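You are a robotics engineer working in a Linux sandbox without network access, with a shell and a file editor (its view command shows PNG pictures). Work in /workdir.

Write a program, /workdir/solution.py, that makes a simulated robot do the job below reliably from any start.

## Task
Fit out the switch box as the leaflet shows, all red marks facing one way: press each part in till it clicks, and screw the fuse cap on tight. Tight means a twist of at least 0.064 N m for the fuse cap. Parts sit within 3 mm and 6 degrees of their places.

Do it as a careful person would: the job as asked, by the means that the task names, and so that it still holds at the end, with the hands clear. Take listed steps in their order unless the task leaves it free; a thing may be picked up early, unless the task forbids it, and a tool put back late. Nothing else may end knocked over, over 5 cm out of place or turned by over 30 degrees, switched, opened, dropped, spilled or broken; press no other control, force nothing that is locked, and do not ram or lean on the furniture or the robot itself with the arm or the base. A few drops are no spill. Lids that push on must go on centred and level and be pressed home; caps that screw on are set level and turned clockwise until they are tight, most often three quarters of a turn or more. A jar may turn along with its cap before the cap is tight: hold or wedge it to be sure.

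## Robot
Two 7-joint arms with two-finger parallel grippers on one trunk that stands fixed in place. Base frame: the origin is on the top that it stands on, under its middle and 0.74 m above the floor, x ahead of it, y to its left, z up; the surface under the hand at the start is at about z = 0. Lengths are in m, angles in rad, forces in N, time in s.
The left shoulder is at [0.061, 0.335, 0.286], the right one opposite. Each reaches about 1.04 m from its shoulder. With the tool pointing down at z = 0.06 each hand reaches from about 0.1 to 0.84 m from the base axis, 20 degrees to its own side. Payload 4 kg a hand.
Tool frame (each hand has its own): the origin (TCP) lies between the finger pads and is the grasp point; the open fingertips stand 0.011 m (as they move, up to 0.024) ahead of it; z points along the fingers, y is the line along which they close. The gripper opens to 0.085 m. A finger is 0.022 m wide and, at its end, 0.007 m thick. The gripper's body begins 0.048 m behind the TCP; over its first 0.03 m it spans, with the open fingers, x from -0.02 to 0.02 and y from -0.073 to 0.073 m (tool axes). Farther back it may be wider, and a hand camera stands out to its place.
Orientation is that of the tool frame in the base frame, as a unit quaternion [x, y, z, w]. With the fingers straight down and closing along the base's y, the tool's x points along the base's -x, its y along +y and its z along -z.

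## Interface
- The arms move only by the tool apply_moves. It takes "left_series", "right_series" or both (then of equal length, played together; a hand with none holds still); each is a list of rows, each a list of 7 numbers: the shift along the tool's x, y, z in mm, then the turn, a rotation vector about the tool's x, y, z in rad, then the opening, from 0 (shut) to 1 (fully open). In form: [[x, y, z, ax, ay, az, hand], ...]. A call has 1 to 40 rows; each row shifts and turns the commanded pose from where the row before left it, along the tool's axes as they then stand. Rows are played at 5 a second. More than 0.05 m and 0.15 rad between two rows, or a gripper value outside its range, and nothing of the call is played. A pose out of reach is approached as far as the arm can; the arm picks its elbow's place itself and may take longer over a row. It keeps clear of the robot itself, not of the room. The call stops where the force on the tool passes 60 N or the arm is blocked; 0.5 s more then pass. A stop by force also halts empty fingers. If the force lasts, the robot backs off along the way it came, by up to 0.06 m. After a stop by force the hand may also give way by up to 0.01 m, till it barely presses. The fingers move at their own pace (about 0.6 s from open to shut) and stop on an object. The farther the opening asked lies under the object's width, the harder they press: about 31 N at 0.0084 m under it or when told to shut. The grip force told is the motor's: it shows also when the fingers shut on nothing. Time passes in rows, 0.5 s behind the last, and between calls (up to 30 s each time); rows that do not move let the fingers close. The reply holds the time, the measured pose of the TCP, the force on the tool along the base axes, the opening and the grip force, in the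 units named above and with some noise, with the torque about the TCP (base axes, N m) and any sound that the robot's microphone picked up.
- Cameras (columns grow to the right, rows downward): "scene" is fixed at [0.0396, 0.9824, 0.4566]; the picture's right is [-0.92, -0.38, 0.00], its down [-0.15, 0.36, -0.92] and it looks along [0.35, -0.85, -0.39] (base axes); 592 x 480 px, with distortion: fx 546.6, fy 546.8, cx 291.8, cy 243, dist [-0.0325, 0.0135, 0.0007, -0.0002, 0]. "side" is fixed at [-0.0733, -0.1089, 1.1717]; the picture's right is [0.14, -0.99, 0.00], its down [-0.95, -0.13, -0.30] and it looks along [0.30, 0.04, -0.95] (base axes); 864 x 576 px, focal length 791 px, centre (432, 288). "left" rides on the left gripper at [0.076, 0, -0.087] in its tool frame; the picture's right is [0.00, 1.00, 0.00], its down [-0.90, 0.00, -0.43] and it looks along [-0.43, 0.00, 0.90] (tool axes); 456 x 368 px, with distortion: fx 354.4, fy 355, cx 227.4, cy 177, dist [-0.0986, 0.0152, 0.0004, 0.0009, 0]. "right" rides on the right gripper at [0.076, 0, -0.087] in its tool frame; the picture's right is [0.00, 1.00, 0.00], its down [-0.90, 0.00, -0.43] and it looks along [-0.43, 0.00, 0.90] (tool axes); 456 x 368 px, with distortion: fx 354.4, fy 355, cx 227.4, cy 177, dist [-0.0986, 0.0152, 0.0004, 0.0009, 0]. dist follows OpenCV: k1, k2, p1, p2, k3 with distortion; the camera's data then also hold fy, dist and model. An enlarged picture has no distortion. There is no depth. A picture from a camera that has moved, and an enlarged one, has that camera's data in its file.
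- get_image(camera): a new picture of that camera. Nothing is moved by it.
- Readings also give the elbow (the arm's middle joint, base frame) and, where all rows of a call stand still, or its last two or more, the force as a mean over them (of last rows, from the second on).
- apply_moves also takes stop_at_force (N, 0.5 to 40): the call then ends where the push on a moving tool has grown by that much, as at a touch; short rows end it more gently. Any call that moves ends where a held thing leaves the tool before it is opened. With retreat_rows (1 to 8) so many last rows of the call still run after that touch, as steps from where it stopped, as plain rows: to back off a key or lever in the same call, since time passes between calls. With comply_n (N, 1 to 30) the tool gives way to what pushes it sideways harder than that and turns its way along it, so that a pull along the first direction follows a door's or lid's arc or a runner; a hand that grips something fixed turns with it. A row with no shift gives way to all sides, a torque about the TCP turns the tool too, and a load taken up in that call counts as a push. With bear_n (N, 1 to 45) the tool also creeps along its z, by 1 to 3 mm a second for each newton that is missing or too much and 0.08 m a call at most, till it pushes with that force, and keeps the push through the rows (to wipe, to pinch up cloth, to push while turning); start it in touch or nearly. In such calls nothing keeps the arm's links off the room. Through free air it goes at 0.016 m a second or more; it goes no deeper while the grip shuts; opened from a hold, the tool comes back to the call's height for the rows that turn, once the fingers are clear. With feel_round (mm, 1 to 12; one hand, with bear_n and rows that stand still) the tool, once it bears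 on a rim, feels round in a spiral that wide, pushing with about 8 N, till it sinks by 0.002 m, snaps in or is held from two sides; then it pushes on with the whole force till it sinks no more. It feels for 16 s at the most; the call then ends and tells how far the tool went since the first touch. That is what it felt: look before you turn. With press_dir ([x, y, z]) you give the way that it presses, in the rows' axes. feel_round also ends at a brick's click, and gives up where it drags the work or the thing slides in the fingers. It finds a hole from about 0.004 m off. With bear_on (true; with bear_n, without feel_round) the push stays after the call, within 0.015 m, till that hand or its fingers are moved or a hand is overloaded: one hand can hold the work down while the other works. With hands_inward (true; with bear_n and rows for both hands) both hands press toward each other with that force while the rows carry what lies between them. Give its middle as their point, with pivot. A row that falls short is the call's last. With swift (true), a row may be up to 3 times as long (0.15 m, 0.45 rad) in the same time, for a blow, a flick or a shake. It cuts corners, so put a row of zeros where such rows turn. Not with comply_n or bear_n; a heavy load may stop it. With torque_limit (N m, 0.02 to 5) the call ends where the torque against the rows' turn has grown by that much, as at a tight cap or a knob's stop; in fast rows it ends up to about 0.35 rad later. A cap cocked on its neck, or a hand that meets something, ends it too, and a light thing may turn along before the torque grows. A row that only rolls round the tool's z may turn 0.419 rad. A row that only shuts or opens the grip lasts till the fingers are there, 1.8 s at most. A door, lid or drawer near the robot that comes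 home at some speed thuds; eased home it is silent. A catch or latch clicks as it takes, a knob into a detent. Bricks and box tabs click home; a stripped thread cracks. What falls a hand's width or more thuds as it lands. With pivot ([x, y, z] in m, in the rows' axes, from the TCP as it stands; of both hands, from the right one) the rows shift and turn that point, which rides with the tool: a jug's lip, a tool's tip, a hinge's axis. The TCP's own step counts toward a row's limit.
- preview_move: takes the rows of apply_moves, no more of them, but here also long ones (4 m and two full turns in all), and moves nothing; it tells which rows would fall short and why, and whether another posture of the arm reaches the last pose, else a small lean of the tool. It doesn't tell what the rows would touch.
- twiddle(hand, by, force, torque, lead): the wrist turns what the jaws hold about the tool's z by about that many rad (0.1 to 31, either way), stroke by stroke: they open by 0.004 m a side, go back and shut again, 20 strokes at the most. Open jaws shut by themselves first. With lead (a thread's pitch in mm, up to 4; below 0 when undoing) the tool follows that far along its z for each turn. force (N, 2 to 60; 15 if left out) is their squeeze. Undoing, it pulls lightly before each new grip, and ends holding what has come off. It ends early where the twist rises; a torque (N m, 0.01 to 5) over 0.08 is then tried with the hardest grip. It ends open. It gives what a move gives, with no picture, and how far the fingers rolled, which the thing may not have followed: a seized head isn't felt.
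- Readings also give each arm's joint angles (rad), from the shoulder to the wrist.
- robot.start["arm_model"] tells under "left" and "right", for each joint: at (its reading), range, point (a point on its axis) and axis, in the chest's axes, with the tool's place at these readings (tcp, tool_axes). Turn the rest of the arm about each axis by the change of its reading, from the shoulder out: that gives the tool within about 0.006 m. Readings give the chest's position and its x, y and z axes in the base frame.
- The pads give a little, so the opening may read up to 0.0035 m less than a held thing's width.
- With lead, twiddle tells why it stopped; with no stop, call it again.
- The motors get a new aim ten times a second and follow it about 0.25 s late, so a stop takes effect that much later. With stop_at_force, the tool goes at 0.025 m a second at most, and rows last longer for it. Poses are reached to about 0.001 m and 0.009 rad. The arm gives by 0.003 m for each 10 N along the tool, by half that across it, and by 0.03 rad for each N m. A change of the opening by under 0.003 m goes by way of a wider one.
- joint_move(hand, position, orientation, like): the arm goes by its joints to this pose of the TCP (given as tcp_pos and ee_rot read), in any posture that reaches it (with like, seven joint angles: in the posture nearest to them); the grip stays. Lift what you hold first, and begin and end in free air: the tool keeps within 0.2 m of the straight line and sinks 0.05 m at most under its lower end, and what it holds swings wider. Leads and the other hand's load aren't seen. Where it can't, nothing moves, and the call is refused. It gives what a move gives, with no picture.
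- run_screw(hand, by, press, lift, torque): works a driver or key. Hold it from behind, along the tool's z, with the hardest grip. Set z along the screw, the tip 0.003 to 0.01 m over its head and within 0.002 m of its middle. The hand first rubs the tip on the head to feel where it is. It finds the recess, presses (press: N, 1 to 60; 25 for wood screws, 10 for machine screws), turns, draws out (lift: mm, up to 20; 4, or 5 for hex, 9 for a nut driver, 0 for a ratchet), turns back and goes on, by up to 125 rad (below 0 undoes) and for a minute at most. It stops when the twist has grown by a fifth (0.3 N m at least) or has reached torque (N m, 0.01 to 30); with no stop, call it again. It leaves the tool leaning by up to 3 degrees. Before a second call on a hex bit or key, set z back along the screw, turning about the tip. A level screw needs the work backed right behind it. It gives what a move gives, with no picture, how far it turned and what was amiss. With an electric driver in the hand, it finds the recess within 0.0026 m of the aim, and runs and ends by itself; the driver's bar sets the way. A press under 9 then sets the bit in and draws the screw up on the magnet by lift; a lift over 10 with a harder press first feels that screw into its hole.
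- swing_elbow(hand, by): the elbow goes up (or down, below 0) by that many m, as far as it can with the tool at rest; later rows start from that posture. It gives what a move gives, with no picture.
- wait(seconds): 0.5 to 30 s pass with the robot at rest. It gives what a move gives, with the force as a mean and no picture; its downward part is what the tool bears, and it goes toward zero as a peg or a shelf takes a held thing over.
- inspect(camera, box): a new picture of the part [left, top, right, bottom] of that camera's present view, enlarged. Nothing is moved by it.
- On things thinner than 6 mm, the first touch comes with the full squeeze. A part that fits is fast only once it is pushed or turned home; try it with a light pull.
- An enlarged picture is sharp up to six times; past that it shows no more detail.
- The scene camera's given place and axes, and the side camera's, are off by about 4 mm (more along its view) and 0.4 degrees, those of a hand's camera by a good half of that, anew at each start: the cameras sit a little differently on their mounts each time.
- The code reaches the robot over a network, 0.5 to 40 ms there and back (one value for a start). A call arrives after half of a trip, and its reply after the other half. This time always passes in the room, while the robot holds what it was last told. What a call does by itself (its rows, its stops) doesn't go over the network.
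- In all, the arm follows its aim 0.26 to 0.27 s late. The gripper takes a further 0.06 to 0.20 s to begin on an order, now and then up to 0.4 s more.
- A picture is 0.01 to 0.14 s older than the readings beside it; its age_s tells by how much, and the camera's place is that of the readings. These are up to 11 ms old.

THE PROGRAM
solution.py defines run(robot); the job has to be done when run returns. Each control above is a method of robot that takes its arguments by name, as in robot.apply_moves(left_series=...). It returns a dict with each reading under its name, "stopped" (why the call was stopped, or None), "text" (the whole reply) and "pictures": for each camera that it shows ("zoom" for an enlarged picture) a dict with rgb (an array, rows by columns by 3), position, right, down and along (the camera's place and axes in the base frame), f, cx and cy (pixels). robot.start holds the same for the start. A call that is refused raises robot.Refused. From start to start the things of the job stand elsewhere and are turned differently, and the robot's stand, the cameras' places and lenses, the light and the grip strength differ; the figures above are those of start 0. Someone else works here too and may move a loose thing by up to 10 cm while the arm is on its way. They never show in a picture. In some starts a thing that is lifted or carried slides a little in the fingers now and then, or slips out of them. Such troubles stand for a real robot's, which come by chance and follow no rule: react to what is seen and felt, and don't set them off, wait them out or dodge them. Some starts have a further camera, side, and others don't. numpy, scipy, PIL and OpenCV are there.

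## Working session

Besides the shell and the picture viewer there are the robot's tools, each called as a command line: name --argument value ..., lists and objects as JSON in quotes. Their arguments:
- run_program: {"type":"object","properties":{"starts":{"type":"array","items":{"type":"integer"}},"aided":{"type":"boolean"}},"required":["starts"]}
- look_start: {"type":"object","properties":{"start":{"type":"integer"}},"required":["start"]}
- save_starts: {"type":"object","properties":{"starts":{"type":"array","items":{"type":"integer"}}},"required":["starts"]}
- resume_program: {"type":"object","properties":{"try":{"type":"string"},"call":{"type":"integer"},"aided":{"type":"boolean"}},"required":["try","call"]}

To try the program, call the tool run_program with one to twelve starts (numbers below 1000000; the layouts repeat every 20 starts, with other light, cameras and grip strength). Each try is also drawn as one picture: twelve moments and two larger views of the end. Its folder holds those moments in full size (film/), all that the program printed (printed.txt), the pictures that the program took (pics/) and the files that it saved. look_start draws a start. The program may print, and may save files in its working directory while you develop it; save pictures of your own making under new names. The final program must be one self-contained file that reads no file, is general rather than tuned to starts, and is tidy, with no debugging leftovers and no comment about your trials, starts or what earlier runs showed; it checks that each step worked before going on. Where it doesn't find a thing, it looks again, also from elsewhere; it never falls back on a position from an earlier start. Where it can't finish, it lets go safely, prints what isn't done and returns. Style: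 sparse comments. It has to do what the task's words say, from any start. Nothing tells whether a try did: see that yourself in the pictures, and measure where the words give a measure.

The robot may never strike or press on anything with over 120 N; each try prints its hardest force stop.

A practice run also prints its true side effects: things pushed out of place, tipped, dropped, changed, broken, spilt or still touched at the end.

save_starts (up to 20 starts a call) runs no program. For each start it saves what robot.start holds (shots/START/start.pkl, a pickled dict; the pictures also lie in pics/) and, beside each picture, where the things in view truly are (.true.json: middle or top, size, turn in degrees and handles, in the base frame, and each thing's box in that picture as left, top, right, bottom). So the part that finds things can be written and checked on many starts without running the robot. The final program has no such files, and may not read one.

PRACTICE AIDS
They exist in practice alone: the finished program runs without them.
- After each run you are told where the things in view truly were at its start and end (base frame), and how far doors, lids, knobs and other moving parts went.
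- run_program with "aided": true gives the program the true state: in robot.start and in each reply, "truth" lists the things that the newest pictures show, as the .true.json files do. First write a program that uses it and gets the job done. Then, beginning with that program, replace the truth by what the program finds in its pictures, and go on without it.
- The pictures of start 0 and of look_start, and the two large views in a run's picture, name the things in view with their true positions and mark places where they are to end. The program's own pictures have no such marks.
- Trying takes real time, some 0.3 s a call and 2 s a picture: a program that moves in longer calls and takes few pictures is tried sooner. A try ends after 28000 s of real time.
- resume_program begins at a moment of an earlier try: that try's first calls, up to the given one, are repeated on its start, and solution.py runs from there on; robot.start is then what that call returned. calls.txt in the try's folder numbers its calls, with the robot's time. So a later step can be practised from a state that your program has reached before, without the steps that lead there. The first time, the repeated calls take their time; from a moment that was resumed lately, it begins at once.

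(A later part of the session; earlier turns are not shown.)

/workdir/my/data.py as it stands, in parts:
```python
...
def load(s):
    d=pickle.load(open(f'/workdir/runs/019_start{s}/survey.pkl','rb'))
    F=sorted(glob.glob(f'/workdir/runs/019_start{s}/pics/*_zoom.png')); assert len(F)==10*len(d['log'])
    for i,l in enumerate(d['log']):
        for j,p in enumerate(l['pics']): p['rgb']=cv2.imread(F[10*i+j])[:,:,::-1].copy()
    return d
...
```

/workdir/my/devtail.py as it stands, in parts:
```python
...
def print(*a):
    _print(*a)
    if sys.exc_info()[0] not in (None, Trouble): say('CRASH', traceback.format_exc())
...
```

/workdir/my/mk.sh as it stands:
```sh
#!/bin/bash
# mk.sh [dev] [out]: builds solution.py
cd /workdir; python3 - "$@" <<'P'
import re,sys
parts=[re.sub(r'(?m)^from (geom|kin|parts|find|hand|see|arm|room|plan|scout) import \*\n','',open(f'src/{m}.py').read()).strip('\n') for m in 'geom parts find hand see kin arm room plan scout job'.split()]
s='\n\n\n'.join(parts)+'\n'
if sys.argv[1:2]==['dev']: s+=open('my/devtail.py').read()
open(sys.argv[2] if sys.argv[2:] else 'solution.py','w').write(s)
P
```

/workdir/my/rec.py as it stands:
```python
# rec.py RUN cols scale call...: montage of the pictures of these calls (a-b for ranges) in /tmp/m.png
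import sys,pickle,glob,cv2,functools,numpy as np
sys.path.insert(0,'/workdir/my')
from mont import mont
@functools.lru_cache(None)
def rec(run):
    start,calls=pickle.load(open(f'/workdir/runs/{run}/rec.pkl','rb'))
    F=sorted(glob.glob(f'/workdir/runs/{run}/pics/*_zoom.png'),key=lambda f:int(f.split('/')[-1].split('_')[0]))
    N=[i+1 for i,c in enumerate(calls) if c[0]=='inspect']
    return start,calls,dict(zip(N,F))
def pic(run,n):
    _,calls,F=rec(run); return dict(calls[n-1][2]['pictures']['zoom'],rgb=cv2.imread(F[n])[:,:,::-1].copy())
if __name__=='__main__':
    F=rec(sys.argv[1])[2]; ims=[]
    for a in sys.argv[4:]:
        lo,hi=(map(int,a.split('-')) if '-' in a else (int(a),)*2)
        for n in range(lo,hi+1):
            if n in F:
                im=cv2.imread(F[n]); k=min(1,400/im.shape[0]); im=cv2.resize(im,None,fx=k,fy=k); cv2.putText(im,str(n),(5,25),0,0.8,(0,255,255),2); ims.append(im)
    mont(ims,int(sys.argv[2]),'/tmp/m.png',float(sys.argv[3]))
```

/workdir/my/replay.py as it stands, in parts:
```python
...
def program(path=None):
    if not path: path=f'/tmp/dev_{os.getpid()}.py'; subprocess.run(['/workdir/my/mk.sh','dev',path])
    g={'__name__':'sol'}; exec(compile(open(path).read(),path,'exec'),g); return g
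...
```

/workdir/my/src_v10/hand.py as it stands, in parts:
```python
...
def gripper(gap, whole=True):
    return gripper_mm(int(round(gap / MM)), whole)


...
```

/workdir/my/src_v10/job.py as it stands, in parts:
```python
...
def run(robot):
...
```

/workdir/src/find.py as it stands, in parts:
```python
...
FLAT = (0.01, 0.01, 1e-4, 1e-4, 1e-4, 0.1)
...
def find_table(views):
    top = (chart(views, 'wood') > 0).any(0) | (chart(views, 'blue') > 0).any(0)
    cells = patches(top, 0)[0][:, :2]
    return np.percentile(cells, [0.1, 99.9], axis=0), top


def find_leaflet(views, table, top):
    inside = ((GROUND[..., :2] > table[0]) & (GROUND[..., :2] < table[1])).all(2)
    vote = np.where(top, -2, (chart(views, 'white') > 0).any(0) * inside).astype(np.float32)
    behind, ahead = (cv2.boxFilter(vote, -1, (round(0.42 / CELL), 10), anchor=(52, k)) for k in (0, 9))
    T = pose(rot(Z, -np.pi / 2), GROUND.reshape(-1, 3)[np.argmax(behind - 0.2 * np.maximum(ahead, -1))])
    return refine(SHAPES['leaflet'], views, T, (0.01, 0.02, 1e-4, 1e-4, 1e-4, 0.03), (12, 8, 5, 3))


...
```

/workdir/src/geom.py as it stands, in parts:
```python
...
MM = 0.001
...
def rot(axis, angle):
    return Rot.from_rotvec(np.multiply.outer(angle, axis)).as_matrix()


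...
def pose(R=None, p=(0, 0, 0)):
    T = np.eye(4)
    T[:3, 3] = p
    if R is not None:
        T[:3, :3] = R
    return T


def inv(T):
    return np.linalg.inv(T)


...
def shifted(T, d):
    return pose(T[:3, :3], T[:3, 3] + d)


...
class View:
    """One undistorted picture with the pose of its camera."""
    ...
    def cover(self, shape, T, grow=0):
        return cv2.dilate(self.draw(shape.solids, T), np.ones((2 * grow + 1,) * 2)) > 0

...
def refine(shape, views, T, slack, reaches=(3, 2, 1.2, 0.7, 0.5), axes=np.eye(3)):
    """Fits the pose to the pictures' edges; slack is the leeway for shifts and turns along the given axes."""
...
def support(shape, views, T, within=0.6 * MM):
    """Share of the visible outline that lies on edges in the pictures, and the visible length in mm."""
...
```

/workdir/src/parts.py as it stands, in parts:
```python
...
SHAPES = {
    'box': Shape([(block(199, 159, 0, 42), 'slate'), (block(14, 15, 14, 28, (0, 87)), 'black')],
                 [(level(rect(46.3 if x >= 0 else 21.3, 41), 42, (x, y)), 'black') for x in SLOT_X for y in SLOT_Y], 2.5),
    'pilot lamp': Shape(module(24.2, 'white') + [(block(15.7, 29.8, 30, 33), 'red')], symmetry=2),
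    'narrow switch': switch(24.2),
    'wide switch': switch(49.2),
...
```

```bash
cd /workdir; cat src/parts.py; sed -n 150,377p src/geom.py
```

```text
from geom import *

SLOT_X, SLOT_Y = (-62.5, -37.5, 0, 50), (42, -42)
RACK_PLACES = (('fuse', (61, -95, 0)), ('frame', (-42, 15, 7)), ('frame', (-42, 100, 7)))
BAR, KNOB_RIBS = 5.7 * MM, 12
THREE_PINS, TWO_PINS = ((3.9, (0, 11.1)), (2.9, (9.55, -11.1)), (2.9, (-9.55, -11.1))), ((2.9, (9.55, 0)), (2.9, (-9.55, 0)))


def module(width, paint):
    return [(block(width, 45, 18.2, 30), paint), (block(width - 4.4, 40, 0, 18.2), 'black')]


def holes(pattern, z):
    return [(level(ring(r, 16), z, at), 'hole') for r, at in pattern]


def pins(pattern, z):
    return [(lathe((r - 0.4, 0), (r - 0.4, z), at=at, n=12), 'brass') for r, at in pattern]


def switch(width):
    rocker, mark = block(width - 5, 36, 30, 31), level(rect(10, 6), 0, (0, 12))
    rocker[4:, 2], mark[:, 2] = 32.6 + 0.075 * rocker[4:, 1], 32.7 + 0.075 * mark[:, 1]
    return Shape(module(width, 'white') + [(rocker, 'white')], [(mark, 'red')])


def dial():
    dots = [(level(ring(1.15, 8), 30, (19.7 * np.sin(a), 19.7 * np.cos(a))), 'black') for a in np.arange(1, 6) * np.pi / 3.5]
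    return Shape(module(49.2, 'white') + [(lathe((3, 30), (3, 41)), 'steel')], dots + [(level(ring(1.9, 12), 30, (0, 19.8)), 'red')])


def rack():
    solids = [(block(7, 154, 0, 7, (x, 57)), 'grey') for x in (-102, 18)] + [(lathe((9.1, 0), (9.1, 12.2), at=RACK_PLACES[0][1][:2]), 'black')]
    stands = ((-92, THREE_PINS), (-7, TWO_PINS))
    return Shape(solids + [(block(49.6, 47.6, 0, 19.3, (x, -95)), 'grey') for x, _ in stands],
                 [(outline + [x, -95, 0], paint) for x, pattern in stands for outline, paint in holes(pattern, 19.3)], 1.5)


def leaflet():
    sheet, prop = (np.array([(x, y, z) for x in (-w, w) for y, z in side])
                   for w, side in ((210, ((0, 0), (2, 0), (135, 265), (137, 265))), (208, ((4, 0), (193, 0), (138, 260)))))
    return Shape([(sheet, 'white'), (prop, 'unknown')], step=4)


SHAPES = {
    'box': Shape([(block(199, 159, 0, 42), 'slate'), (block(14, 15, 14, 28, (0, 87)), 'black')],
                 [(level(rect(46.3 if x >= 0 else 21.3, 41), 42, (x, y)), 'black') for x in SLOT_X for y in SLOT_Y], 2.5),
    'pilot lamp': Shape(module(24.2, 'white') + [(block(15.7, 29.8, 30, 33), 'red')], symmetry=2),
    'narrow switch': switch(24.2),
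    'wide switch': switch(49.2),
    'three-pin socket': Shape(module(49.3, 'cream'), holes(THREE_PINS, 30)),
    'two-pin socket': Shape(module(49.3, 'grey'), holes(TWO_PINS, 30), symmetry=2),
    'fan regulator': dial(),
    'fuse holder': Shape(module(24.0, 'black') + [(lathe((6.7, 30), (6.7, 36)), 'brass')], holes([(4.4, (0, 0))], 36), symmetry=2),
    'frame': Shape([(block(163, 5.7, 0, 10, (0, y)), 'brown') for y in (-26.7, 26.7)]
                   + [(block(5.7, 54, 0, 9.8, (x, 0)), 'brown') for x in (-78.65, 78.65)], step=1.5, symmetry=2),
    'fuse': Shape([(lathe((3.05, 0), (3.05, 31.7), n=16), 'steel')], symmetry=12),
    'knob': Shape([(lathe((14.9, 0), (14.9, 12), (14.3, 15.3), (13.3, 16.5), n=32), 'lead')], [(level(rect(3, 10.7), 16.9, (0, 6.7)), 'red')]),
    'fuse cap': Shape([(lathe((11, 0), (11, 18.5), (9, 20), n=32), 'black')], [(level(ring(6.1, 16), 20), 'yellow')], symmetry=12),
    'adaptor': Shape([(block(39.8, 41.8, 16.5, 48, r=2.6), 'white')] + pins(THREE_PINS, 16.5), holes(THREE_PINS, 48)),
    'night lamp': Shape([(block(40, 33.8, 16, 36, r=2.6), 'white'), (lathe((14, 36), (15.2, 47), (12.6, 55.6), (6.6, 61)), 'green')]
                        + pins(TWO_PINS, 16), symmetry=2),
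    'tray': Shape([(block(292, 302, 0, 4), 'blue')] + [(block(290, 9, 0, 16, (0, y)), 'blue') for y in (-155.5, 155.5)]
                  + [(block(9, 300, 0, 16, (x, 0)), 'blue') for x in (-150.5, 150.5)], step=2.5, symmetry=2),
    'rack': rack(),
    'leaflet': leaflet(),
    'trunk': Shape([(points, 'unknown') for points in (lathe((51, 0), (51, 46)), lathe((40, 46), (40, 92)), block(190, 60, 90, 112, (-23, 0)),
                    np.r_[level(ring(19, 12), 110, (-8, 0)), level(ring(19, 12), 800, (-215, 0))])], step=3),
    'arm base': Shape([(lathe((52, 0), (56, 340), n=12), 'unknown')], step=3),
}
            faces = faces[(np.abs((faces[:, :3] - middle) @ up) > 0.6)
                          | (np.cross(ahead - outline, faces[:, None, :3] - outline) @ up < 0).any(1)]
            spots = np.concatenate([middle + k * (outline[::len(outline) // 4] - middle) for k in (0.25, 0.55)]) + 0.3 * up
            weight = max(area, min(4 * area, 200)) / len(spots)
            faces = np.r_[faces, np.c_[spots, np.tile([*up, weight, PAINT[paint]], (len(spots), 1))]]
        edges = np.concatenate(edges)
        self.point, self.tangent, self.side = edges[:, :3] * MM, edges[:, 3:6], edges[:, 6:12].reshape(-1, 2, 3)
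        self.crease, self.length = edges[:, 12] > 0, edges[:, 13]
        self.spot, self.normal, self.area, self.paint = faces[:, :3] * MM, faces[:, 3:6], faces[:, 6], faces[:, 7].astype(int)
        self.planes, self.first = np.concatenate(planes), np.cumsum([0] + [len(p) for p in planes[:-1]])
        corners = np.concatenate([s[0] for s in solids]) * MM
        self.corners = corners[ConvexHull(corners).vertices]
        self.middle = (corners.min(0) + corners.max(0)) / 2
        self.radius = np.linalg.norm(self.corners - self.middle, axis=1).max()
        cloud = np.r_[corners, self.point, self.spot]
        self.cloud = cloud[np.unique((cloud / (3 * step * MM)).round(), axis=0, return_index=True)[1]]
        self.templates = {}

    def hides(self, P, eye, margin=-0.15 * MM):
        d = P @ self.planes[:, :3].T + self.planes[:, 3] - margin
        rate = self.planes[:, :3] @ eye + self.planes[:, 3] - margin - d
        t = -d / np.where(np.abs(rate) < 1e-9, 1e-9, rate)
        enter = np.maximum.reduceat(np.where(rate <= -1e-9, t, 0), self.first, axis=1)
        leave = np.minimum.reduceat(np.where(rate <= -1e-9, 1, t), self.first, axis=1)
        return (np.maximum(enter, 0) < np.minimum(leave, 1)).any(1)

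    def distance(self, P):
        return np.maximum.reduceat(P @ self.planes[:, :3].T + self.planes[:, 3], self.first, axis=1).min(1)

    def edges_seen(self, eye):
        facing = np.einsum('nkd,nd->nk', self.side, unit(eye - self.point))
        front = (facing > 0).sum(1)
        i = np.flatnonzero((front == 1) | (front == 2) & self.crease & (facing.min(1) > 0.08))
        return i[~self.hides(self.point[i], eye)]

    def spots_seen(self, eye):
        facing = np.einsum('nd,nd->n', self.normal, unit(eye - self.spot))
        i = np.flatnonzero(facing > 0.15)
        i = i[~self.hides(self.spot[i], eye)]
        return i, self.area[i] * facing[i]


class View:
    """One undistorted picture with the pose of its camera."""

    def __init__(self, picture, mount=np.eye(4), gain=np.ones(3)):
        axes = Rot.from_matrix(np.c_[picture['right'], picture['down'], picture['along']]).as_matrix()
        self.given, self.raw = pose(axes, picture['position']), picture['rgb']
        self.f, self.centre = picture['f'], np.array([picture['cx'], picture['cy']]) - 0.5
        self.size = np.array(self.raw.shape[1::-1])
        self.open = np.ones(self.raw.shape[:2], np.uint8)
        self.blockers, self.accounted = [], np.zeros((2, *self.open.shape), np.uint8)
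        self.correct(mount, gain)

    def correct(self, mount, gain):
        """Allows for the camera's place on its mount and for its colour cast."""
        self.T = self.given @ mount
        self.rgb = cv2.GaussianBlur(np.minimum(self.raw * gain, 255 * min(*gain, 1)).astype(np.float32), (0, 0), 0.8)
        self.colour = (self.rgb.astype(np.int32) >> 2) @ np.int32([4096, 64, 1])
        View.evidence.cache_clear()

    @property
    def eye(self):
        return self.T[:3, 3]

    def project(self, P):
        c = (P - self.eye) @ self.T[:3, :3]
        return c[..., :2] / np.maximum(c[..., 2:], 1e-3) * self.f + self.centre

    def ground(self, uv, z):
        d = np.concatenate([(uv - self.centre) / self.f, np.ones_like(uv[..., :1])], -1) @ self.T[:3, :3].T
        return self.eye + d * (z - self.eye[2]) / np.minimum(d[..., 2:], -1e-3)

    def scale(self, p):
        return self.f / ((p - self.eye) @ self.T[:3, 2])

    def shows(self, P, border=3):
        uv, rays = self.project(P), unit(P - self.eye)
        ok = ((uv > border) & (uv < self.size - 1 - border)).all(1)
        for shape, T, margin in self.blockers:
            middle = apply(T, shape.middle)
            near = ok & (np.linalg.norm(np.cross(rays, middle - self.eye), axis=1) < shape.radius + margin)
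            if near.any():
                ok[near] = ~shape.hides(apply(inv(T), P[near]), apply(inv(T), self.eye), margin)
        return ok

    def outline(self, shape, T):
        """Indices, places, pixels and pixel normals of the shape's visible edge samples."""
        i = shape.edges_seen(apply(inv(T), self.eye))
        i = i[self.shows(apply(T, shape.point[i]))]
        P = apply(T, shape.point[i])
        uv = self.project(P)
        t = self.project(P + 1e-4 * shape.tangent[i] @ T[:3, :3].T) - uv
        seen = np.linalg.norm(t, axis=1) / (1e-4 * self.scale(P)) * shape.length[i]
        return i, P, uv, unit(t[:, ::-1] * [1, -1]), seen

    def draw(self, pieces, T):
        paints = np.zeros_like(self.open)
        for points, paint in sorted(pieces, key=lambda piece: piece[0][:, 2].max()):
            uv = self.project(apply(T, points * MM)).clip(-5000, 5000).round().astype(np.int32)
            cv2.fillConvexPoly(paints, cv2.convexHull(uv), PAINT[paint])
        return paints

    def cover(self, shape, T, grow=0):
        return cv2.dilate(self.draw(shape.solids, T), np.ones((2 * grow + 1,) * 2)) > 0

    def account_for(self, shape, T):
        """Notes the edges and paints that a known thing explains, so that they are no evidence of another."""
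        paints, (_, P, uv, _, _) = self.draw(shape.solids + shape.marks, T), self.outline(shape, T)
        for pixel, scale in zip(uv.round().astype(int).tolist(), self.scale(P)):
            cv2.circle(self.accounted[0], pixel, int(0.0016 * scale) + 1, 1, -1)
        self.accounted[1] |= (paints > 0) & (np.maximum(LIKENESS[self.colour, paints], LIKENESS[self.colour, paints + 1]) > 0.7)

    def pick(self, image, P):
        u, v = np.moveaxis(np.clip(self.project(P) + 1.5, 0, self.size + 1).astype(int), -1, 0)
        return np.pad(image, 1)[v, u]

    @functools.lru_cache(4)
    def evidence(self):
        """Maps at four scales that speak for edges by direction and for paints by slope."""
        dx, dy = (cv2.Sobel(self.rgb, -1, 1 - a, a) / 4 for a in (0, 1))
        xx, yy, xy = (dx * dx).sum(2), (dy * dy).sum(2), (dx * dy).sum(2)
        strength = np.clip((np.sqrt(xx + yy) / (np.linalg.norm(self.rgb, axis=2) + 40) - 0.025) / 0.1, 0, 1)
        turn = np.arctan2(2 * xy, xx - yy)[..., None] - np.arange(8, dtype=np.float32) * np.pi / 4
        m, maps = np.dstack([np.uint8(255 * strength[..., None] * np.maximum(np.cos(turn), 0) ** 2), PAINT_BYTES[self.colour]]), []
        for layers, accounted in zip((m[..., :8], m[..., 8:]), self.accounted > 0):
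            layers[accounted] = np.minimum(layers[accounted], NEUTRAL)
        m[self.open == 0] = NEUTRAL
        for _ in range(4):
            maps.append(np.pad(cv2.GaussianBlur(m, (3, 3), 0.6), ((1, 1), (1, 1), (0, 0)), constant_values=NEUTRAL))
            m[..., :8] = cv2.dilate(m[..., :8].copy(), np.ones((3, 3)))
            m = cv2.resize(m, None, fx=0.5, fy=0.5)
        return maps


def sample(image, uv):
    uv = uv.astype(np.float32)
    return cv2.remap(image, uv[..., 0], uv[..., 1], cv2.INTER_LINEAR, borderMode=cv2.BORDER_REPLICATE)


def find_edges(view, uv, normal, reach):
    """Offset in pixels to the likeliest edge along each normal, and its contrast."""
    n = int(reach) + 3
    steps = np.arange(-n - 1, n + 2)
    line = uv[:, None] + steps[:, None] * normal[:, None]
    aside = 1.2 * normal[:, None, ::-1] * [1, -1]
    profile = (sample(view.rgb, line) + sample(view.rgb, line + aside) + sample(view.rgb, line - aside)) / 3
    slope = np.linalg.norm(profile[:, 2:] - profile[:, :-2], axis=2)
    contrast = slope / (np.linalg.norm(profile[:, 1:-1], axis=2) + 40)
    a, b, c = slope[:, :-2], slope[:, 1:-1], slope[:, 2:]
    worth = np.where((b >= a) & (b > c), np.sqrt(np.minimum(contrast[:, 1:-1], 0.25)), 0)
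    k = np.argmax(worth * np.exp(-(steps[2:-2] / reach) ** 2), axis=1)
    rows = np.arange(len(uv))
    a, b, c = a[rows, k], b[rows, k], c[rows, k]
    return steps[2:-2][k] + (a - c) / np.minimum(2 * (a - 2 * b + c), -1e-6), worth[rows, k] ** 2


def edge_terms(view, shape, T, reach):
    """Edge misses in m, their weights, and their slopes by a shift and a turn of the shape about its middle."""
    i, P, uv, normal, seen = view.outline(shape, T)
    if not len(i):
        return i, P, np.zeros((0, 3)), np.zeros(0), np.zeros(0), seen
    scale = view.scale(P)
    miss, contrast = find_edges(view, uv, normal, max(reach * scale.mean(), 1.5))
    pull = np.c_[normal, -np.einsum('nd,nd->n', normal, uv - view.centre) / view.f] @ view.T[:3, :3].T
    return i, P, pull, miss / scale, np.clip((contrast - 0.012) / 0.04, 0, 1), seen


def nudge(T, d, about):
    R = Rot.from_rotvec(d[3:]).as_matrix()
    return pose(R, about + d[:3] - R @ about) @ T


def refine(shape, views, T, slack, reaches=(3, 2, 1.2, 0.7, 0.5), axes=np.eye(3)):
    """Fits the pose to the pictures' edges; slack is the leeway for shifts and turns along the given axes."""
    start, frame = T, np.kron(np.eye(2), axes)
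    prior = frame @ np.diag(1 / np.square(slack)) @ frame.T
    for reach in np.array(reaches) * MM:
        middle = apply(T, shape.middle)
        _, P, pull, miss, sure, seen = (np.concatenate(v) for v in zip(*(edge_terms(v, shape, T, reach) for v in views)))
        J = np.c_[pull, np.cross(P - middle, pull)]
        off = np.r_[middle - apply(start, shape.middle), rotvec(T[:3, :3] @ start[:3, :3].T)]
        d = np.zeros(6)
        for width in (1, 0.5, 0.35):
            w = sure * seen / (1 + ((miss - J @ d) / (width * reach)) ** 2) ** 2 / (1.5 * reach) ** 2
            d = np.linalg.solve(J.T * w @ J + prior, J.T * w @ miss - prior @ off)
        T = nudge(T, d, middle)
    return T


def support(shape, views, T, within=0.6 * MM):
    """Share of the visible outline that lies on edges in the pictures, and the visible length in mm."""
    found = total = 0
    for view in views:
        i, P, _, miss, sure, seen = edge_terms(view, shape, T, within)
        if len(i):
            found += (sure * seen)[np.abs(miss) < max(within, 1 / view.scale(P).mean())].sum()
            total += seen.sum()
    return found / max(total, 1), total


def calibrate(shape, views, T, slack):
    """Fits the camera's place on its mount together with the pose of one thing seen from several sides."""
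    mount, prior = np.eye(4), np.diag(1 / np.square([*slack, 0.004, 0.004, 0.004, 0.007, 0.007, 0.007]))
    off = np.zeros(12)
    for reach in np.array([14, 12, 10, 8, 6, 5, 4, 3, 2, 1.5, 1, 0.7, 0.7]) * MM:
        middle, rows = apply(T, shape.middle), []
        for view in views:
            view.T = view.given @ mount
            _, P, pull, miss, sure, seen = edge_terms(view, shape, T, reach)
            R = view.T[:3, :3]
            rows.append((np.c_[pull, np.cross(P - middle, pull), -pull @ R, -np.cross(P - view.eye, pull) @ R], miss, sure * seen))
        J, miss, sure = (np.concatenate(v) for v in zip(*rows))
        d = np.zeros(12)
        for width in (1, 0.5, 0.35):
            w = sure / (1 + ((miss - J @ d) / (width * reach)) ** 2) ** 2 / (1.5 * reach) ** 2
            d = np.linalg.solve(J.T * w @ J + prior, J.T * w @ miss - prior @ off)
        off += d
        T, mount = nudge(T, d[:6], middle), mount @ nudge(np.eye(4), d[6:], np.zeros(3))
    for view in views:
        view.T = view.given @ mount
    return T, mount


def top_colour(shape, views, T):
    """The colour in which the pictures show the plain top of the shape."""
    P = apply(T, shape.spot[(shape.normal[:, 2] > 0.9) & (shape.paint == PAINT[shape.solids[0][1]])])
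    return np.median(np.concatenate([sample(view.raw, view.project(P[view.shows(P)])[None])[0] for view in views]), axis=0)
```

```bash
cd /workdir; cat src/arm.py; cat my/devtail.py; cat my/lg.sh; cat my/sn.py my/snap.py my/replay.py; ls runs | tail -30; du -sh runs; df -h /workdir | tail -1
```

```text
from see import *
from kin import *

STILL = [0, 0, 0, 0, 0, 0]
SLIP_ALARM = 'left the tool'
THREAD = 2
# Balls that cover an arm: shares of foot, shoulder, elbow, wrist and TCP, and radius.
BALLS = np.array([[1 - s, s, 0, 0, 0, 0.055] for s in (0.2, 0.45, 0.7, 1)] + [[0, 1 - s, s, 0, 0, 0.06] for s in np.arange(1, 7) / 6]
                 + [[0, 0, 1 - s, s, 0, 0.055] for s in np.arange(1, 6) / 5] + [[0, 0, 0, 1 - s, s, 0.05] for s in (0.2, 0.4)]
                 + [[0, 0, 0, 0.35, 0.65, 0.11], [0, 0, 0, 0.05, 0.95, 0.07]])


class Trouble(Exception):
    pass


class Refusal(Trouble):
    pass


class Arm:
    """One arm with its gripper and camera."""

    def __init__(self, robot, hand, readings):
        self.robot, self.hand, self.readings = robot, hand, readings
        self.chain = Chain(robot.start['arm_model'][hand], np.array(robot.start['chest position']))
        self.lens = robot.start['pictures'][hand]
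        self.camera, self.mount, self.gain = inv(self.T) @ View(self.lens).given, np.eye(4), np.ones(3)
        self.aim, self.opening, self.home = self.T, WIDEST, None
        self.trail, self.barred = collections.deque([self.q], 12), []
        self.held = self.grasp = self.origin = None

    def read(self, name):
        return np.array(self.readings[f'{self.hand}_{name}'])

    @property
    def T(self):
        return pose(Rot.from_quat(self.read('ee_rot')).as_matrix(), self.read('tcp_pos'))

    @property
    def q(self):
        return self.read('joint angles')

    @property
    def gap(self):
        return float(self.read('finger_gap'))

    @property
    def span(self):
        return width(self.held, self.grasp)

    @property
    def holding(self):
        return bool(self.held) and self.gap > max(self.span - 0.009, 0.0012)

    def call(self, control, **arguments):
        """Runs a control, counts the latches heard to take or give, and tells why it stopped, if it did."""
        try:
            reply = getattr(self.robot, control)(**arguments)
        except self.robot.Refused as refusal:
            raise Refusal(f'{control} refused: {refusal}') from None
        self.readings.update(reply)
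        heard = ' '.join(line for line in reply['text'].splitlines() if line.startswith('heard'))
        self.readings['clicks'] += heard.count('snap') - heard.count('pop')
        if self.held:
            self.held.T = self.T @ inv(self.grasp)
            if not self.holding:
                self.aim = self.T
                raise Trouble(f'the {self.held.kind} slipped out of the fingers')
        return reply['stopped']

    def rows(self, rows, **options):
        series = [[*map(float, row), self.opening / WIDEST] for row in rows]
        stopped = self.call('apply_moves', **{f'{self.hand}_series': series}, **options)
        for row in rows:
            self.aim = self.aim @ pose(Rot.from_rotvec(row[3:]).as_matrix(), np.array(row[:3]) * MM)
        if stopped or 'bear_n' in options:
            self.aim = self.T
        return stopped

    def line(self, T, step=0.03, **options):
        D = inv(self.aim) @ T
        turn = rotvec(D[:3, :3])
        n = min(int(max(np.linalg.norm(D[:3, 3]) / step, np.linalg.norm(turn) / 0.14)) + 1, 40)
        stopped = self.rows([[*Rot.from_rotvec(-turn * i / n).apply(D[:3, 3]) / n / MM, *turn / n] for i in range(n)], **options)
        return self.line(T, step, **options) if SLIP_ALARM in (stopped or '') else stopped

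    def bear(self, force, rows=6, **options):
        """Pushes straight down, giving way sideways unless other options are given."""
        self.rows([STILL] * rows, bear_n=force, press_dir=(-self.T[2, :3]).tolist(), **options or {'comply_n': 1})

    def grip(self, opening):
        if opening != self.opening:
            self.opening = float(np.clip(opening, 0, WIDEST))
            self.rows([STILL])

    def twiddle(self, by, force, **options):
        stopped = self.call('twiddle', hand=self.hand, by=by, force=force, lead=THREAD * np.sign(by), **options)
        self.aim, self.opening = self.T, self.gap
        return stopped

    def go(self, T, q=None):
        if q is None:
            (q,), (valid,) = self.chain.solve(T[None], 0.01)
            if not valid:
                raise Trouble('out of reach')
        stopped = self.call('joint_move', hand=self.hand, position=T[:3, 3].tolist(), like=q.tolist(),
                            orientation=Rot.from_matrix(T[:3, :3]).as_quat().tolist())
        self.aim = self.T if stopped else T
        self.trail.append(q)
        if SLIP_ALARM in (stopped or ''):
            self.go(T, q)
        elif stopped:
            raise Trouble(stopped)

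    def picture(self, P=None, pad=0):
        """An undistorted picture of the whole view, or an enlarged one of the points P."""
        size = np.array(self.lens['rgb'].shape[1::-1])
        low, high = np.zeros(2), size
        if P is not None:
            c = apply(inv(self.T @ self.camera @ self.mount), P)
            x = np.clip(c[:, :2] / c[:, 2:], -1, 1)
            uv = x * (1 + self.lens.get('dist', [0])[0] * (x ** 2).sum(1, keepdims=True)) * self.lens['f'] + [self.lens['cx'], self.lens['cy']]
            pad = pad / c[:, 2].mean() * self.lens['f']
            low, high = np.clip(uv.min(0) - pad, 0, size - 40), np.clip(uv.max(0) + pad, 40, size)
        return View(self.robot.inspect(camera=self.hand, box=[int(v) for v in (*low, *high)])['pictures']['zoom'], self.mount, self.gain)

    def body(self, q):
        """The centres of the arm's balls and the tool's poses in postures q."""
        L = self.chain.links(q)
        T = L[:, 6] @ self.chain.tool
        joints = [L[:, j, :3, :3] @ self.chain.point[j] + L[:, j, :3, 3] for j in (1, 3, 5)]
        return BALLS[:, :5] @ np.stack([joints[0] * (X + Y), *joints, T[:, :3, 3]], 1), T

    def outline(self):
        """Points on the gripper and on what it holds, in the tool's frame."""
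        cloud = gripper(self.gap).cloud
        return np.r_[cloud, apply(inv(self.grasp), self.held.shape.corners)] if self.held else cloud


# ---- development harness ----
import sys, os, pickle, time, traceback, resource
np.set_printoptions(precision=1, suppress=True, linewidth=200)
LOG = []
class Recorder:
    def __init__(s, robot): s.robot, s.start, s.Refused, s.calls, s.t, s.n = robot, robot.start, robot.Refused, [], 0, 0; s.truth = []
    def __getattr__(s, name):
        def call(**k):
            s.n += 1
            if s.t > STASH.get('progress', 0) + LIMIT: raise TimeUp
            try: r = getattr(s.robot, name)(**k)
            except s.robot.Refused as e:
                s.calls.append((name, k, str(e))); say('REFUSED', name, str(e)[:200]); raise
            keep = dict(r)
            if 'pictures' in r: keep['pictures'] = {c: dict(p, rgb=int(p['rgb'].sum())) for c, p in r['pictures'].items()}
            s.calls.append((name, k, keep)); s.t = r.get('t', s.t); s.truth = r.get('truth', []) if name == 'inspect' else s.truth
            if name != 'inspect':
                extra = [l for l in r['text'].split('\n') if not l.startswith(('left_', 'right_', 'chest', 't:', 'stops so far')) and 'joints allow' not in l and not l.startswith('truth')]
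                h = k.get('hand') or ('left' if 'left_series' in k else 'right')
                opts = {a: b for a, b in k.items() if a in ('stop_at_force', 'bear_n', 'feel_round', 'torque_limit')}
                if extra or opts or name == 'twiddle': say('  ', name[:5], h[0], opts or '', np.array(r[h + '_tcp_pos']) * 1000, 'F', r[h + '_contact_force'], 'gap', r[h + '_finger_gap'], ' / '.join(extra)[:330])
            return r
        return call
def say(*a):
    LOG.append(f'{REC.n:4d} {REC.t:6.1f} ' + ' '.join(map(str, a)))
    if ECHO: print(LOG[-1])
def ps(T): return f"{T[:3, 3] * 1000} yaw {np.degrees(np.arctan2(T[1, 0], T[0, 0])):.1f} tilt {np.degrees(np.arccos(min(1, T[2, 2]))):.1f}"
def ts(t): return t and f"{t.kind} mid {t.middle * 1000} yaw {np.degrees(np.arctan2(t.T[1, 0], t.T[0, 0])):.1f} tilt {np.degrees(np.arccos(min(1, t.T[2, 2]))):.1f} fit {t.fit:.2f} v{len(t.views)}"
def delta(A, B): D = inv(A) @ B; return f"{D[:3, 3] * 1000} {np.degrees(rotvec(D[:3, :3]))}"
def wrap(cls, name, before=None, after=None):
    f = getattr(cls, name)
    def g(*a, **k):
        b = before(*a, **k) if before else None
        r = f(*a, **k)
        if after: after(r, b, *a, **k)
        return r
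    setattr(cls, name, g)
ECHO, STASH = False, {}
KIND = {'cartridge fuse': 'fuse', 'switch box': 'box', 'trim frame': 'frame', 'regulator knob': 'knob', 'three-pin adaptor': 'adaptor', 'plug-in night lamp': 'night lamp'}
def true_off(t):
    L = [x for x in REC.truth if KIND.get(x['name'], x['name'].replace(' module', '')) == t.kind]
    if not L: return '-'
    x = min(L, key=lambda x: np.linalg.norm(x['centre'] - t.middle))
    return f"{(x['centre'] - t.middle) @ t.T[:3, :3] * 1000} t{x.get('tilt')}"
_support, _judged = support, judged
def support(*a, **k):
    r = STASH['support'] = _support(*a, **k); return r
def judged(*a, **k):
    r = _judged(*a, **k); STASH.setdefault('judged', []).append(r); STASH['judged'] = STASH['judged'][-10:]; return r
wrap(Scout, 'survey', after=lambda r, b, s: say('table', s.room.table.ravel() * 1000, *[f'| {t.kind} {ps(t.T)}' for t in s.room.of('leaflet', 'tray', 'rack', 'box')]))
wrap(Scout, 'calibrate', after=lambda r, b, s, arm: say('calib', arm.hand, delta(np.eye(4), arm.mount), 'box', ps(s.room.box.T), 'sup %.2f' % STASH['support'][0], 'gain', *arm.gain.round(3)))
wrap(Scout, 'find_box', after=lambda r, b, s, arm: say('FOUND BOX', ps(s.room.box.T), 'sup %.2f' % STASH['support'][0]))
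wrap(Scout, 'make_out', after=lambda r, b, s, *a, **k: say('see', ts(r), r and r.sure and 'SURE' or ''))
wrap(Scout, 'visit', after=lambda r, b, s, spot, d, *a, **k: say('visit', r.hand, spot * 1000, d))
wrap(Scout, 'examine', after=lambda r, b, s, arm, part: say('examined', part.kind, '->', delta(part.T, r.T) if r else 'GONE'))
wrap(Scout, 'doubt', after=lambda r, b, s, spot=None: spot is not None and say('DOUBT', spot * 1000))
wrap(Scout, 'seek', after=lambda r, b, s, c=None: (not c or s.missing()) and say('seek', s.missing(), len(s.room.of(*PARTS)), 'parts'))
wrap(Scout, 'track_box', lambda s, *a: s.room.box.T, lambda r, b, s, *a: say('box', delta(b, s.room.box.T), 'sup %.2f %.0f' % STASH['support']))
wrap(Planner, 'transfer', after=lambda r, b, s, part, g, c, fitting: say('plan', 'direct' if fitting else 'STAGE', r and f"{r[0].hand} cost {r[3]:.1f} lean {np.degrees(np.arccos(np.clip(-r[1][2, 2], -1, 1))):.0f} goal {r[2][:3, 3] * 1000}"))
wrap(Job, 'fit', lambda s: say('==', s.todo[0].kind), lambda r, b, s: r and say('done', s.fitted[-1].kind, s.fitted[-1].seat, 'clicks', s.room.readings['clicks']))
wrap(Job, 'pick', after=lambda r, b, s, arm, part, G: say('pick', r, 'gap %.1f' % (arm.gap * 1000)))
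wrap(Job, 'put_down', lambda s, arm, goal: say('PUT', arm.held.kind, ps(goal)))
wrap(Job, 'push_in', lambda s, arm, goal, e: say('over', delta(goal, arm.held.T), 'true', true_off(arm.held)), lambda r, b, s, arm, goal, e: say('in', *map(bool, r), delta(goal, arm.held.T)))
wrap(Job, 'seated', after=lambda r, b, s, arm, step, c=0: say('seated', r, delta(s.place(step), STASH['judged'][-1].T), 'fit %.2f' % STASH['judged'][-1].fit))
wrap(Job, 'press', lambda s, step: say('PRESS', step.kind))
wrap(Job, 'tighten', lambda s, step: say('TIGHTEN'), lambda r, b, s, step: say('tight', s.turned))
import re
START = int((re.findall(r'start(\d+)', os.environ.get('DEV_RUN', os.getcwd())) or [0])[-1])
DICE, DROPPED = np.random.default_rng(START), set()
ODDS = lambda n: (0.3 if n > 7 else 0.4 if n > 5 else 0.75) * (1000 <= START < 2000)
def test_drop(r, b, job, arm, part, G):
    """Practice only: lets the part go on the way, to exercise the recovery."""
    n = len(job.todo)
    if not r or n in DROPPED: return
    DROPPED.add(n)
    if DICE.random() > ODDS(n): return
    a, tilt = DICE.choice([0, DICE.uniform(), DICE.uniform(), 1]), DICE.normal(0, 0.2, 3) * (X + Y) * (DICE.random() < 0.6)
    T = pose(Rot.from_rotvec(tilt).as_matrix() @ arm.aim[:3, :3], arm.aim[:3, 3] + a * (job.place(job.todo[0])[:3, 3] - arm.held.middle) * (X + Y))
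    with contextlib.suppress(Trouble): job.room.move(arm, aloft(T, arm.outline()))
    if not arm.holding: raise Trouble('slip')
    say('DROP', part.kind, arm.held.middle * 1000)
    arm.robot.apply_moves(**{arm.hand + '_series': [[0, 0, 0, 0, 0, 0, min((arm.gap + 0.012) / WIDEST, 1)]] * 2})
    arm.robot.apply_moves(**{arm.hand + '_series': [[0, 0, 0, 0, 0, 0, min((arm.gap + 0.03) / WIDEST, 1)]]})
    arm.rows([STILL])
wrap(Job, 'pick', after=test_drop)
_print = print
def print(*a):
    _print(*a)
    if sys.exc_info()[0] not in (None, Trouble): say('CRASH', traceback.format_exc())
class TimeUp(BaseException): pass
LIMIT = 550
wrap(Job, 'fit', after=lambda r, b, s: r and STASH.update(progress=REC.t))
def restore(st, robot):
    job = Job(robot); room = job.room
    room.readings.update(st['readings']); room.table = st['table']; room.things = []
    for kind, T, fit, sure in st['things']:
        room.things.append(Thing(kind, T, fit)); room.things[-1].sure = sure
    room.box, room.active = room.of('box')[0], room.arms[st['active']]
    for arm, a in zip(room.arms, st['arms']): arm.mount, arm.gain, arm.home, arm.aim, arm.opening = a
    job.scout.wanted, job.scout.box_used = dict(st['wanted']), True
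    for step in st['fitted']: add_fitted(job, Step(*step))
    return job
def add_fitted(job, step):
    job.todo.remove(step); job.fitted.append(step); box, shape = job.room.box, SHAPES[step.kind]
    solids, marks = ([(points + step.seat, paint) for points, paint in pieces] for pieces in (shape.solids, shape.marks))
    box.shape = Shape(box.shape.solids + solids, box.shape.marks + marks, 2)
def resumed(robot):
    global DICE, ODDS
    import glob
    st = next(st for st in (pickle.load(open(f, 'rb')) for f in glob.glob('/workdir/my/states/*.pkl')) if abs(st['t'] - robot.start['t']) < 0.06)
    seed = int(open('/workdir/my/seed').read()) + 1; open('/workdir/my/seed', 'w').write(str(seed)) if type(robot.robot).__name__ != 'Replay' else 0
    seed = robot.start.setdefault('seed', seed); now = robot.start
    DICE, ODDS = np.random.default_rng(seed), eval(now.setdefault('odds', open('/workdir/my/odds').read()))
    robot.start = st['start']; job = restore(st, robot); robot.start = now; robot.t = STASH['progress'] = st['t']
    say('resumed', st['run'], 'seed', seed)
    job.scout.survey = lambda: None
    try: job.work()
    except Trouble as e: print('Stopped', e)
    job.finish(); print('todo', [s.kind for s in job.todo], 'tight', job.tight, 'seed', seed)
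_init = Trouble.__init__
def _trouble(s, *a): _init(s, *a); say('TROUBLE', *a)
Trouble.__init__ = _trouble
_run = run
def run(robot):
    global REC
    REC, t0 = Recorder(robot), time.process_time()
    REC.start = dict(REC.start)
    try: (resumed if robot.start['t'] > 1 else _run)(REC)
    except (Exception, TimeUp): say('CRASH', traceback.format_exc()); _print(LOG[-1])
    say('end cpu %.0f rss %d %s' % (time.process_time() - t0, resource.getrusage(0).ru_maxrss / 1000, os.getcwd())); print(LOG[-1])
    if type(robot).__name__ != 'Replay':
        open('log.txt', 'w').write('\n'.join(LOG) + '\n'); pickle.dump((dict(REC.start), REC.calls), open('rec.pkl', 'wb'))
#!/bin/bash
# lg.sh RUN [pattern]: the gist of a log
grep -E "TROUBLE|done|DROP|plan |PUT|CRASH|tight|examined|${2:-resumed}" /workdir/runs/$1/log.txt | grep -v "plan .* None" | cut -c1-130
import sys,pickle,time
sys.path.insert(0,'/workdir/my')
from replay import *
import rec as RC
def setup(name,G=None,echo=True):
    g=program(); st=pickle.load(open(f'/workdir/my/snaps/{name}.pkl','rb')); run=st['run']
    class Rb:
        start=st['start']; Refused=Exception
        def inspect(s,**k): return {'pictures':{'zoom':s.pic}}
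    rb=Rb(); g['REC']=g['Recorder'](rb); job=g['restore'](st,rb); calls=RC.rec(run)[1]; g['ECHO']=echo
    def view(n,at=None):
        for c in calls[:n]:
            if not isinstance(c[2],str): job.room.readings.update({k:v for k,v in c[2].items() if k!='pictures'})
        rb.pic=RC.pic(run,n); return job.scout.look(job.room.arms[calls[n-1][1]['camera']=='right'],at=at)
    if G is not None: G.update({k:v for k,v in g.items() if k[0]!='_' and k not in('view','print')})
    np.set_printoptions(precision=2,suppress=True,linewidth=200)
    return g,job,view
# snap.py RUN call...: replays a try with its own program and saves the job's state at the first fit/examine/scan at or after each call
import sys,pickle,os
sys.path.insert(0,'/workdir/my')
from replay import *
run=sys.argv[1]; os.environ['DEV_RUN']=run; g=program(f'/workdir/runs/{run}/solution.py'); todo=sorted(map(int,sys.argv[2:])); jobs=[]
g['wrap'](g['Job'],'__init__',lambda s,r:jobs.append(s))
def dump(*a,**k):
    R=g['REC']; job=jobs[0]; room=job.room
    if R.n<todo[0] or not room.box: return
    n=todo.pop(0)
    st=dict(run=run,n=R.n,t=R.t,start={k:v for k,v in R.start.items() if k!='truth'},readings={k:v for k,v in room.readings.items() if k not in('pictures','truth')},table=room.table,
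        things=[(t.kind,t.T,t.fit,t.sure) for t in room.things],arms=[(a.mount,a.gain,a.home,a.aim,a.opening) for a in room.arms],active=room.arms.index(room.active),
        fitted=[tuple(s) for s in job.fitted],wanted=dict(job.scout.wanted))
    pickle.dump(st,open(f'/workdir/my/snaps/{run}_{n}.pkl','wb')); print(run,n,'at',R.n,flush=True)
    if not todo: raise Diverged('done')
for c,m in (('Planner','transfer'),('Scout','examine'),('Scout','scan'),('Scout','scan_top')): g['wrap'](g[c],m,dump)
try: g['run'](Replay(run))
except Diverged as e: print(run,'stopped:',e)
# replay.py RUN [from-call]: runs the present source against a recorded try, up to the first call that differs
import sys,pickle,subprocess,cv2,numpy as np,glob,os
class Diverged(BaseException): pass
class Replay:
    replay=True
    class Refused(Exception): pass
    def __init__(s,run,loose=False,stop=None):
        s.dir=f'/workdir/runs/{run}'; s.start,s.calls=pickle.load(open(s.dir+'/rec.pkl','rb')); s.files=sorted(glob.glob(s.dir+'/pics/*_zoom.png'),key=lambda f:int(f.split('/')[-1].split('_')[0])); s.k=0; s.i=0; s.loose=loose; s.stop=stop
    def __getattr__(s,name):
        def call(**k):
            if s.i>=len(s.calls) or s.i==s.stop: raise Diverged('end')
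            n,kk,r=s.calls[s.i]; s.i+=1
            if n!=name or (name=='joint_move' and np.abs(np.subtract(k['position'],kk['position'])).max()>0.02): raise Diverged(f'call {s.i}: {name} vs {n}')
            if isinstance(r,str): raise s.Refused(r)
            r=dict(r)
            if name=='inspect':
                p=r['pictures']['zoom']; rgb=cv2.imread(s.files[s.k])[:,:,::-1].copy(); s.k+=1; assert int(rgb.sum())==p['rgb']; r['pictures']={'zoom':dict(p,rgb=rgb)}
            return r
        return call
def program(path=None):
    if not path: path=f'/tmp/dev_{os.getpid()}.py'; subprocess.run(['/workdir/my/mk.sh','dev',path])
    g={'__name__':'sol'}; exec(compile(open(path).read(),path,'exec'),g); return g
def until(run,stop,g=None):
    "replays up to call `stop`; gives the program's globals and the job"
    os.environ['DEV_RUN']=run; g=g or program(); jobs=[]; g['wrap'](g['Job'],'__init__',lambda s,r:jobs.append(s))
    try: g['run'](Replay(run,stop=stop))
    except Diverged as e: print('stopped:',e)
    return g,jobs[0]
if __name__=='__main__':
    g,job=until(sys.argv[1],int(sys.argv[3]) if sys.argv[3:] else None)
    print('\n'.join(l for l in g['LOG'] if int(l[:4])>=int((sys.argv+[0])[2])))
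035_start1023
035_start1024
035_start1025
035_start1026
035_start1028
035_start1029
035_start1030
035_start1031
035_start1032
035_start1034
036_start100
036_start101
036_start102
036_start103
036_start104
036_start105
036_start106
036_start107
036_start108
036_start109
037_start110
037_start111
037_start112
037_start113
037_start114
037_start115
037_start116
037_start117
037_start118
037_start119
3.1G	runs
/dev/vda        252G  5.1G   77G   7% /
```

```bash
cd /workdir/my; export OMP_NUM_THREADS=1 OPENBLAS_NUM_THREADS=1; ls surveys | tr '\n' ' '; cat t20.py | head -60; cat > t95.py <<'E'
from replay import *
import rec as RC, time
g=program(); globals().update({k:v for k,v in g.items() if k[0]!='_' and k!='print'})
np.set_printoptions(precision=1,suppress=True,linewidth=200)
for f in sorted(glob.glob('surveys/03[67]*.pkl'))[int(sys.argv[1])::2]:
    s=pickle.load(open(f,'rb')); run=f[8:-4]
    M={h:pose(rot(np.radians(b),1.0),a*MM) for h,(a,b) in s['mount'].items()}
    every=[]
    for h,p in s['pics']:
        v=View(p,M[h],s['gain'][h]); Tt=v.given@inv(inv(pose(Rot.from_quat(s['start'][h+'_ee_rot']).as_matrix(),s['start'][h+'_tcp_pos']))@View(s['start']['pictures'][h]).given)
        v.open[v.cover(gripper(0.085,False),Tt,3)]=0; v.blockers=[(gripper(0.085,False),Tt,0.001)]; every.append(v)
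    table,top=find_table(every); T0=find_leaflet(every,table,top); S=SHAPES['leaflet']; o=[]; t0=time.time()
    for dx in (0,-0.02,-0.01,0.01):
        T=refine(S,every,shifted(T0,dx*X),FLAT,(8,5,3,2) if dx==0 else (4,3,2)); o.append('%.0f,%.0f,%.1f %.2f'%(*T[:2,3]*1000,np.degrees(np.arctan2(T[1,0],T[0,0])),support(S,every,T,0.002)[0]))
    print(run[9:],'back %.0f'%(1000*table[1,0]),' | '.join(o),'%.1fs'%(time.time()-t0),flush=True)
E
(python3 t95.py 0 > /tmp/a.txt &  python3 t95.py 1 > /tmp/b.txt; wait); cat /tmp/a.txt /tmp/b.txt | sort
```

```text
029_start81.pkl 029_start98.pkl 030_start1002.pkl 030_start1007.pkl 030_start1013.pkl 030_start1016.pkl 035_start1020.pkl 035_start1021.pkl 035_start1024.pkl 035_start1025.pkl 035_start1026.pkl 035_start1028.pkl 035_start1029.pkl 035_start1030.pkl 035_start1031.pkl 035_start1032.pkl 035_start1034.pkl 036_start101.pkl 036_start102.pkl 036_start103.pkl 036_start104.pkl 036_start105.pkl 036_start106.pkl 036_start107.pkl 036_start108.pkl 036_start109.pkl 037_start110.pkl 037_start111.pkl 037_start112.pkl 037_start113.pkl 037_start114.pkl 037_start115.pkl 037_start116.pkl 037_start117.pkl 037_start118.pkl 037_start119.pkl # planner alone, on true poses
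import sys,time
from data import *
from job import *
BIG=pickle.load(open('/workdir/my/big.pkl','rb'))
class R: pass
def mkjob(s):
    r=R(); r.start=pickle.load(open(f'/workdir/shots/{s%20}/start.pkl','rb'))
    job=Job(r); room=job.room; room.table,found=BIG[s]
    room.things+=[Thing(k,T) for k,T in found if k!='box']
    for k,T,t in things(s):
        if t['tilt']>0:
            Rm=rot(Z,np.radians(t['yaw']))@rot(Y if k=='narrow switch' else X,np.radians(t['tilt'])*(-1 if s==37 else 1)); T=pose(Rm,np.array(t['centre'])-Rm@SHAPES[k].middle)
        room.things.append(Thing(k,T))
    if not room.of('fuse'): room.things.append(Thing('fuse',room.of('rack')[0].T@pose(p=np.array(RACK_PLACES[0][1])*MM)))
    room.box=room.of('box')[0]; room.choose_homes(); return job
if __name__=="__main__":
  for s in map(int,sys.argv[1:]) if sys.argv[1:] else SETS:
    job=mkjob(s); room=job.room; out=[]; t0=time.time()
    for step in STEPS:
        kind,seat=step.kind,np.array(step.seat)*MM
        if not room.of(kind): out.append(f'{kind}: none'); continue
        part=room.of(kind)[0]
        for rep in range(4):
            plan=job.planner.transfer(part,*job.goals(step),True)
            d=lambda p:f"{p[0].hand[0]} c{p[3]:.1f} lean{np.degrees(np.arccos(-p[1][2,2])):.0f} tilt{np.degrees(np.arccos(min(1,-(part.T@p[1])[2,2]))):.0f}"
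            if plan: 
                room.active=plan[0]
                if plan[3]>1.8 or rep or not part.upright: out.append(f'{kind}: '+d(plan))
                break
            st=job.planner.staging(part)
            if not st: out.append(f'{kind}: NOWAY {part.middle}'); break
            out.append(f'{kind} {part.middle[:2].round(2)} STAGE {d(st)} {st[2][:2,3].round(2)}'); part.T=st[2]; room.active=st[0]
        if kind=='fuse cap':
            a,G,st=job.planner.stroke(job.place(step),CAP_GRASP); T=job.place(step)@G; out.append(f'stroke {a.hand} {st:.1f} xdir {np.degrees(np.arctan2(T[1,0],T[0,0])):.0f} q6 {a.chain.solve(T[None])[0][0,6]:.2f}')
        room.things.remove(part); sh=part.shape
        room.box.shape=Shape(room.box.shape.solids+[(p+seat/MM,c) for p,c in sh.solids],room.box.shape.marks+[(p+seat/MM,c) for p,c in sh.marks],2)
    print(s%20,round(time.time()-t0),'s homes',[a.home[0][:2,3].round(2).tolist() for a in room.arms],'\n   ','\n    '.join(out),flush=True)
101 back 744 539,81,-90.5 0.88 | 522,82,-90.5 0.42 | 531,81,-90.7 0.79 | 549,81,-90.4 0.65 0.1s
102 back 696 485,-5,-89.6 0.83 | 465,-6,-89.7 0.40 | 479,-5,-89.8 0.72 | 494,-7,-89.3 0.64 0.1s
103 back 744 533,36,-90.0 0.78 | 512,38,-90.3 0.38 | 526,36,-89.7 0.72 | 541,37,-90.3 0.60 0.1s
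104 back 744 542,37,-89.9 0.63 | 527,36,-90.1 0.82 | 532,37,-90.0 0.82 | 551,37,-89.9 0.32 0.1s
105 back 744 533,34,-90.0 0.88 | 515,36,-90.5 0.46 | 527,34,-89.6 0.78 | 543,35,-90.2 0.70 0.1s
106 back 740 532,-65,-89.7 0.81 | 515,-66,-88.7 0.43 | 526,-64,-89.8 0.81 | 542,-66,-89.3 0.73 0.1s
107 back 744 543,135,-89.5 0.67 | 527,135,-89.7 0.73 | 534,135,-89.8 0.83 | 554,135,-89.6 0.33 0.1s
108 back 740 539,-69,-89.3 0.74 | 523,-69,-89.0 0.47 | 529,-67,-89.3 0.71 | 546,-70,-88.9 0.45 0.1s
109 back 744 538,41,-90.8 0.78 | 518,42,-91.6 0.38 | 531,41,-90.7 0.68 | 547,43,-90.6 0.63 0.1s
110 back 744 542,35,-90.2 0.64 | 528,33,-90.0 0.74 | 533,34,-90.8 0.73 | 550,34,-89.8 0.38 0.1s
111 back 748 537,-58,-89.2 0.73 | 517,-56,-89.8 0.31 | 529,-55,-89.0 0.80 | 547,-59,-89.0 0.60 0.1s
112 back 744 541,37,-90.4 0.59 | 526,35,-89.9 0.79 | 531,36,-90.4 0.72 | 551,36,-90.6 0.31 0.1s
113 back 744 540,34,-90.0 0.64 | 524,34,-90.3 0.78 | 530,34,-90.1 0.76 | 549,34,-90.0 0.37 0.1s
114 back 744 532,35,-90.0 0.85 | 514,38,-91.5 0.44 | 525,35,-90.1 0.71 | 541,36,-89.9 0.69 0.1s
115 back 744 543,-17,-89.1 0.71 | 528,-15,-89.5 0.80 | 533,-16,-89.5 0.80 | 550,-18,-88.2 0.40 0.1s
116 back 744 543,36,-90.2 0.60 | 529,34,-89.9 0.83 | 535,35,-89.9 0.74 | 550,37,-91.0 0.41 0.1s
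117 back 748 534,36,-90.2 0.75 | 514,36,-90.9 0.44 | 527,34,-89.6 0.76 | 544,35,-90.1 0.62 0.1s
118 back 692 481,-219,-89.8 0.74 | 463,-219,-90.4 0.36 | 475,-221,-89.7 0.65 | 490,-219,-89.5 0.60 0.1s
119 back 744 531,36,-90.1 0.84 | 511,37,-90.3 0.38 | 525,35,-89.8 0.79 | 541,37,-90.4 0.59 0.1s
```

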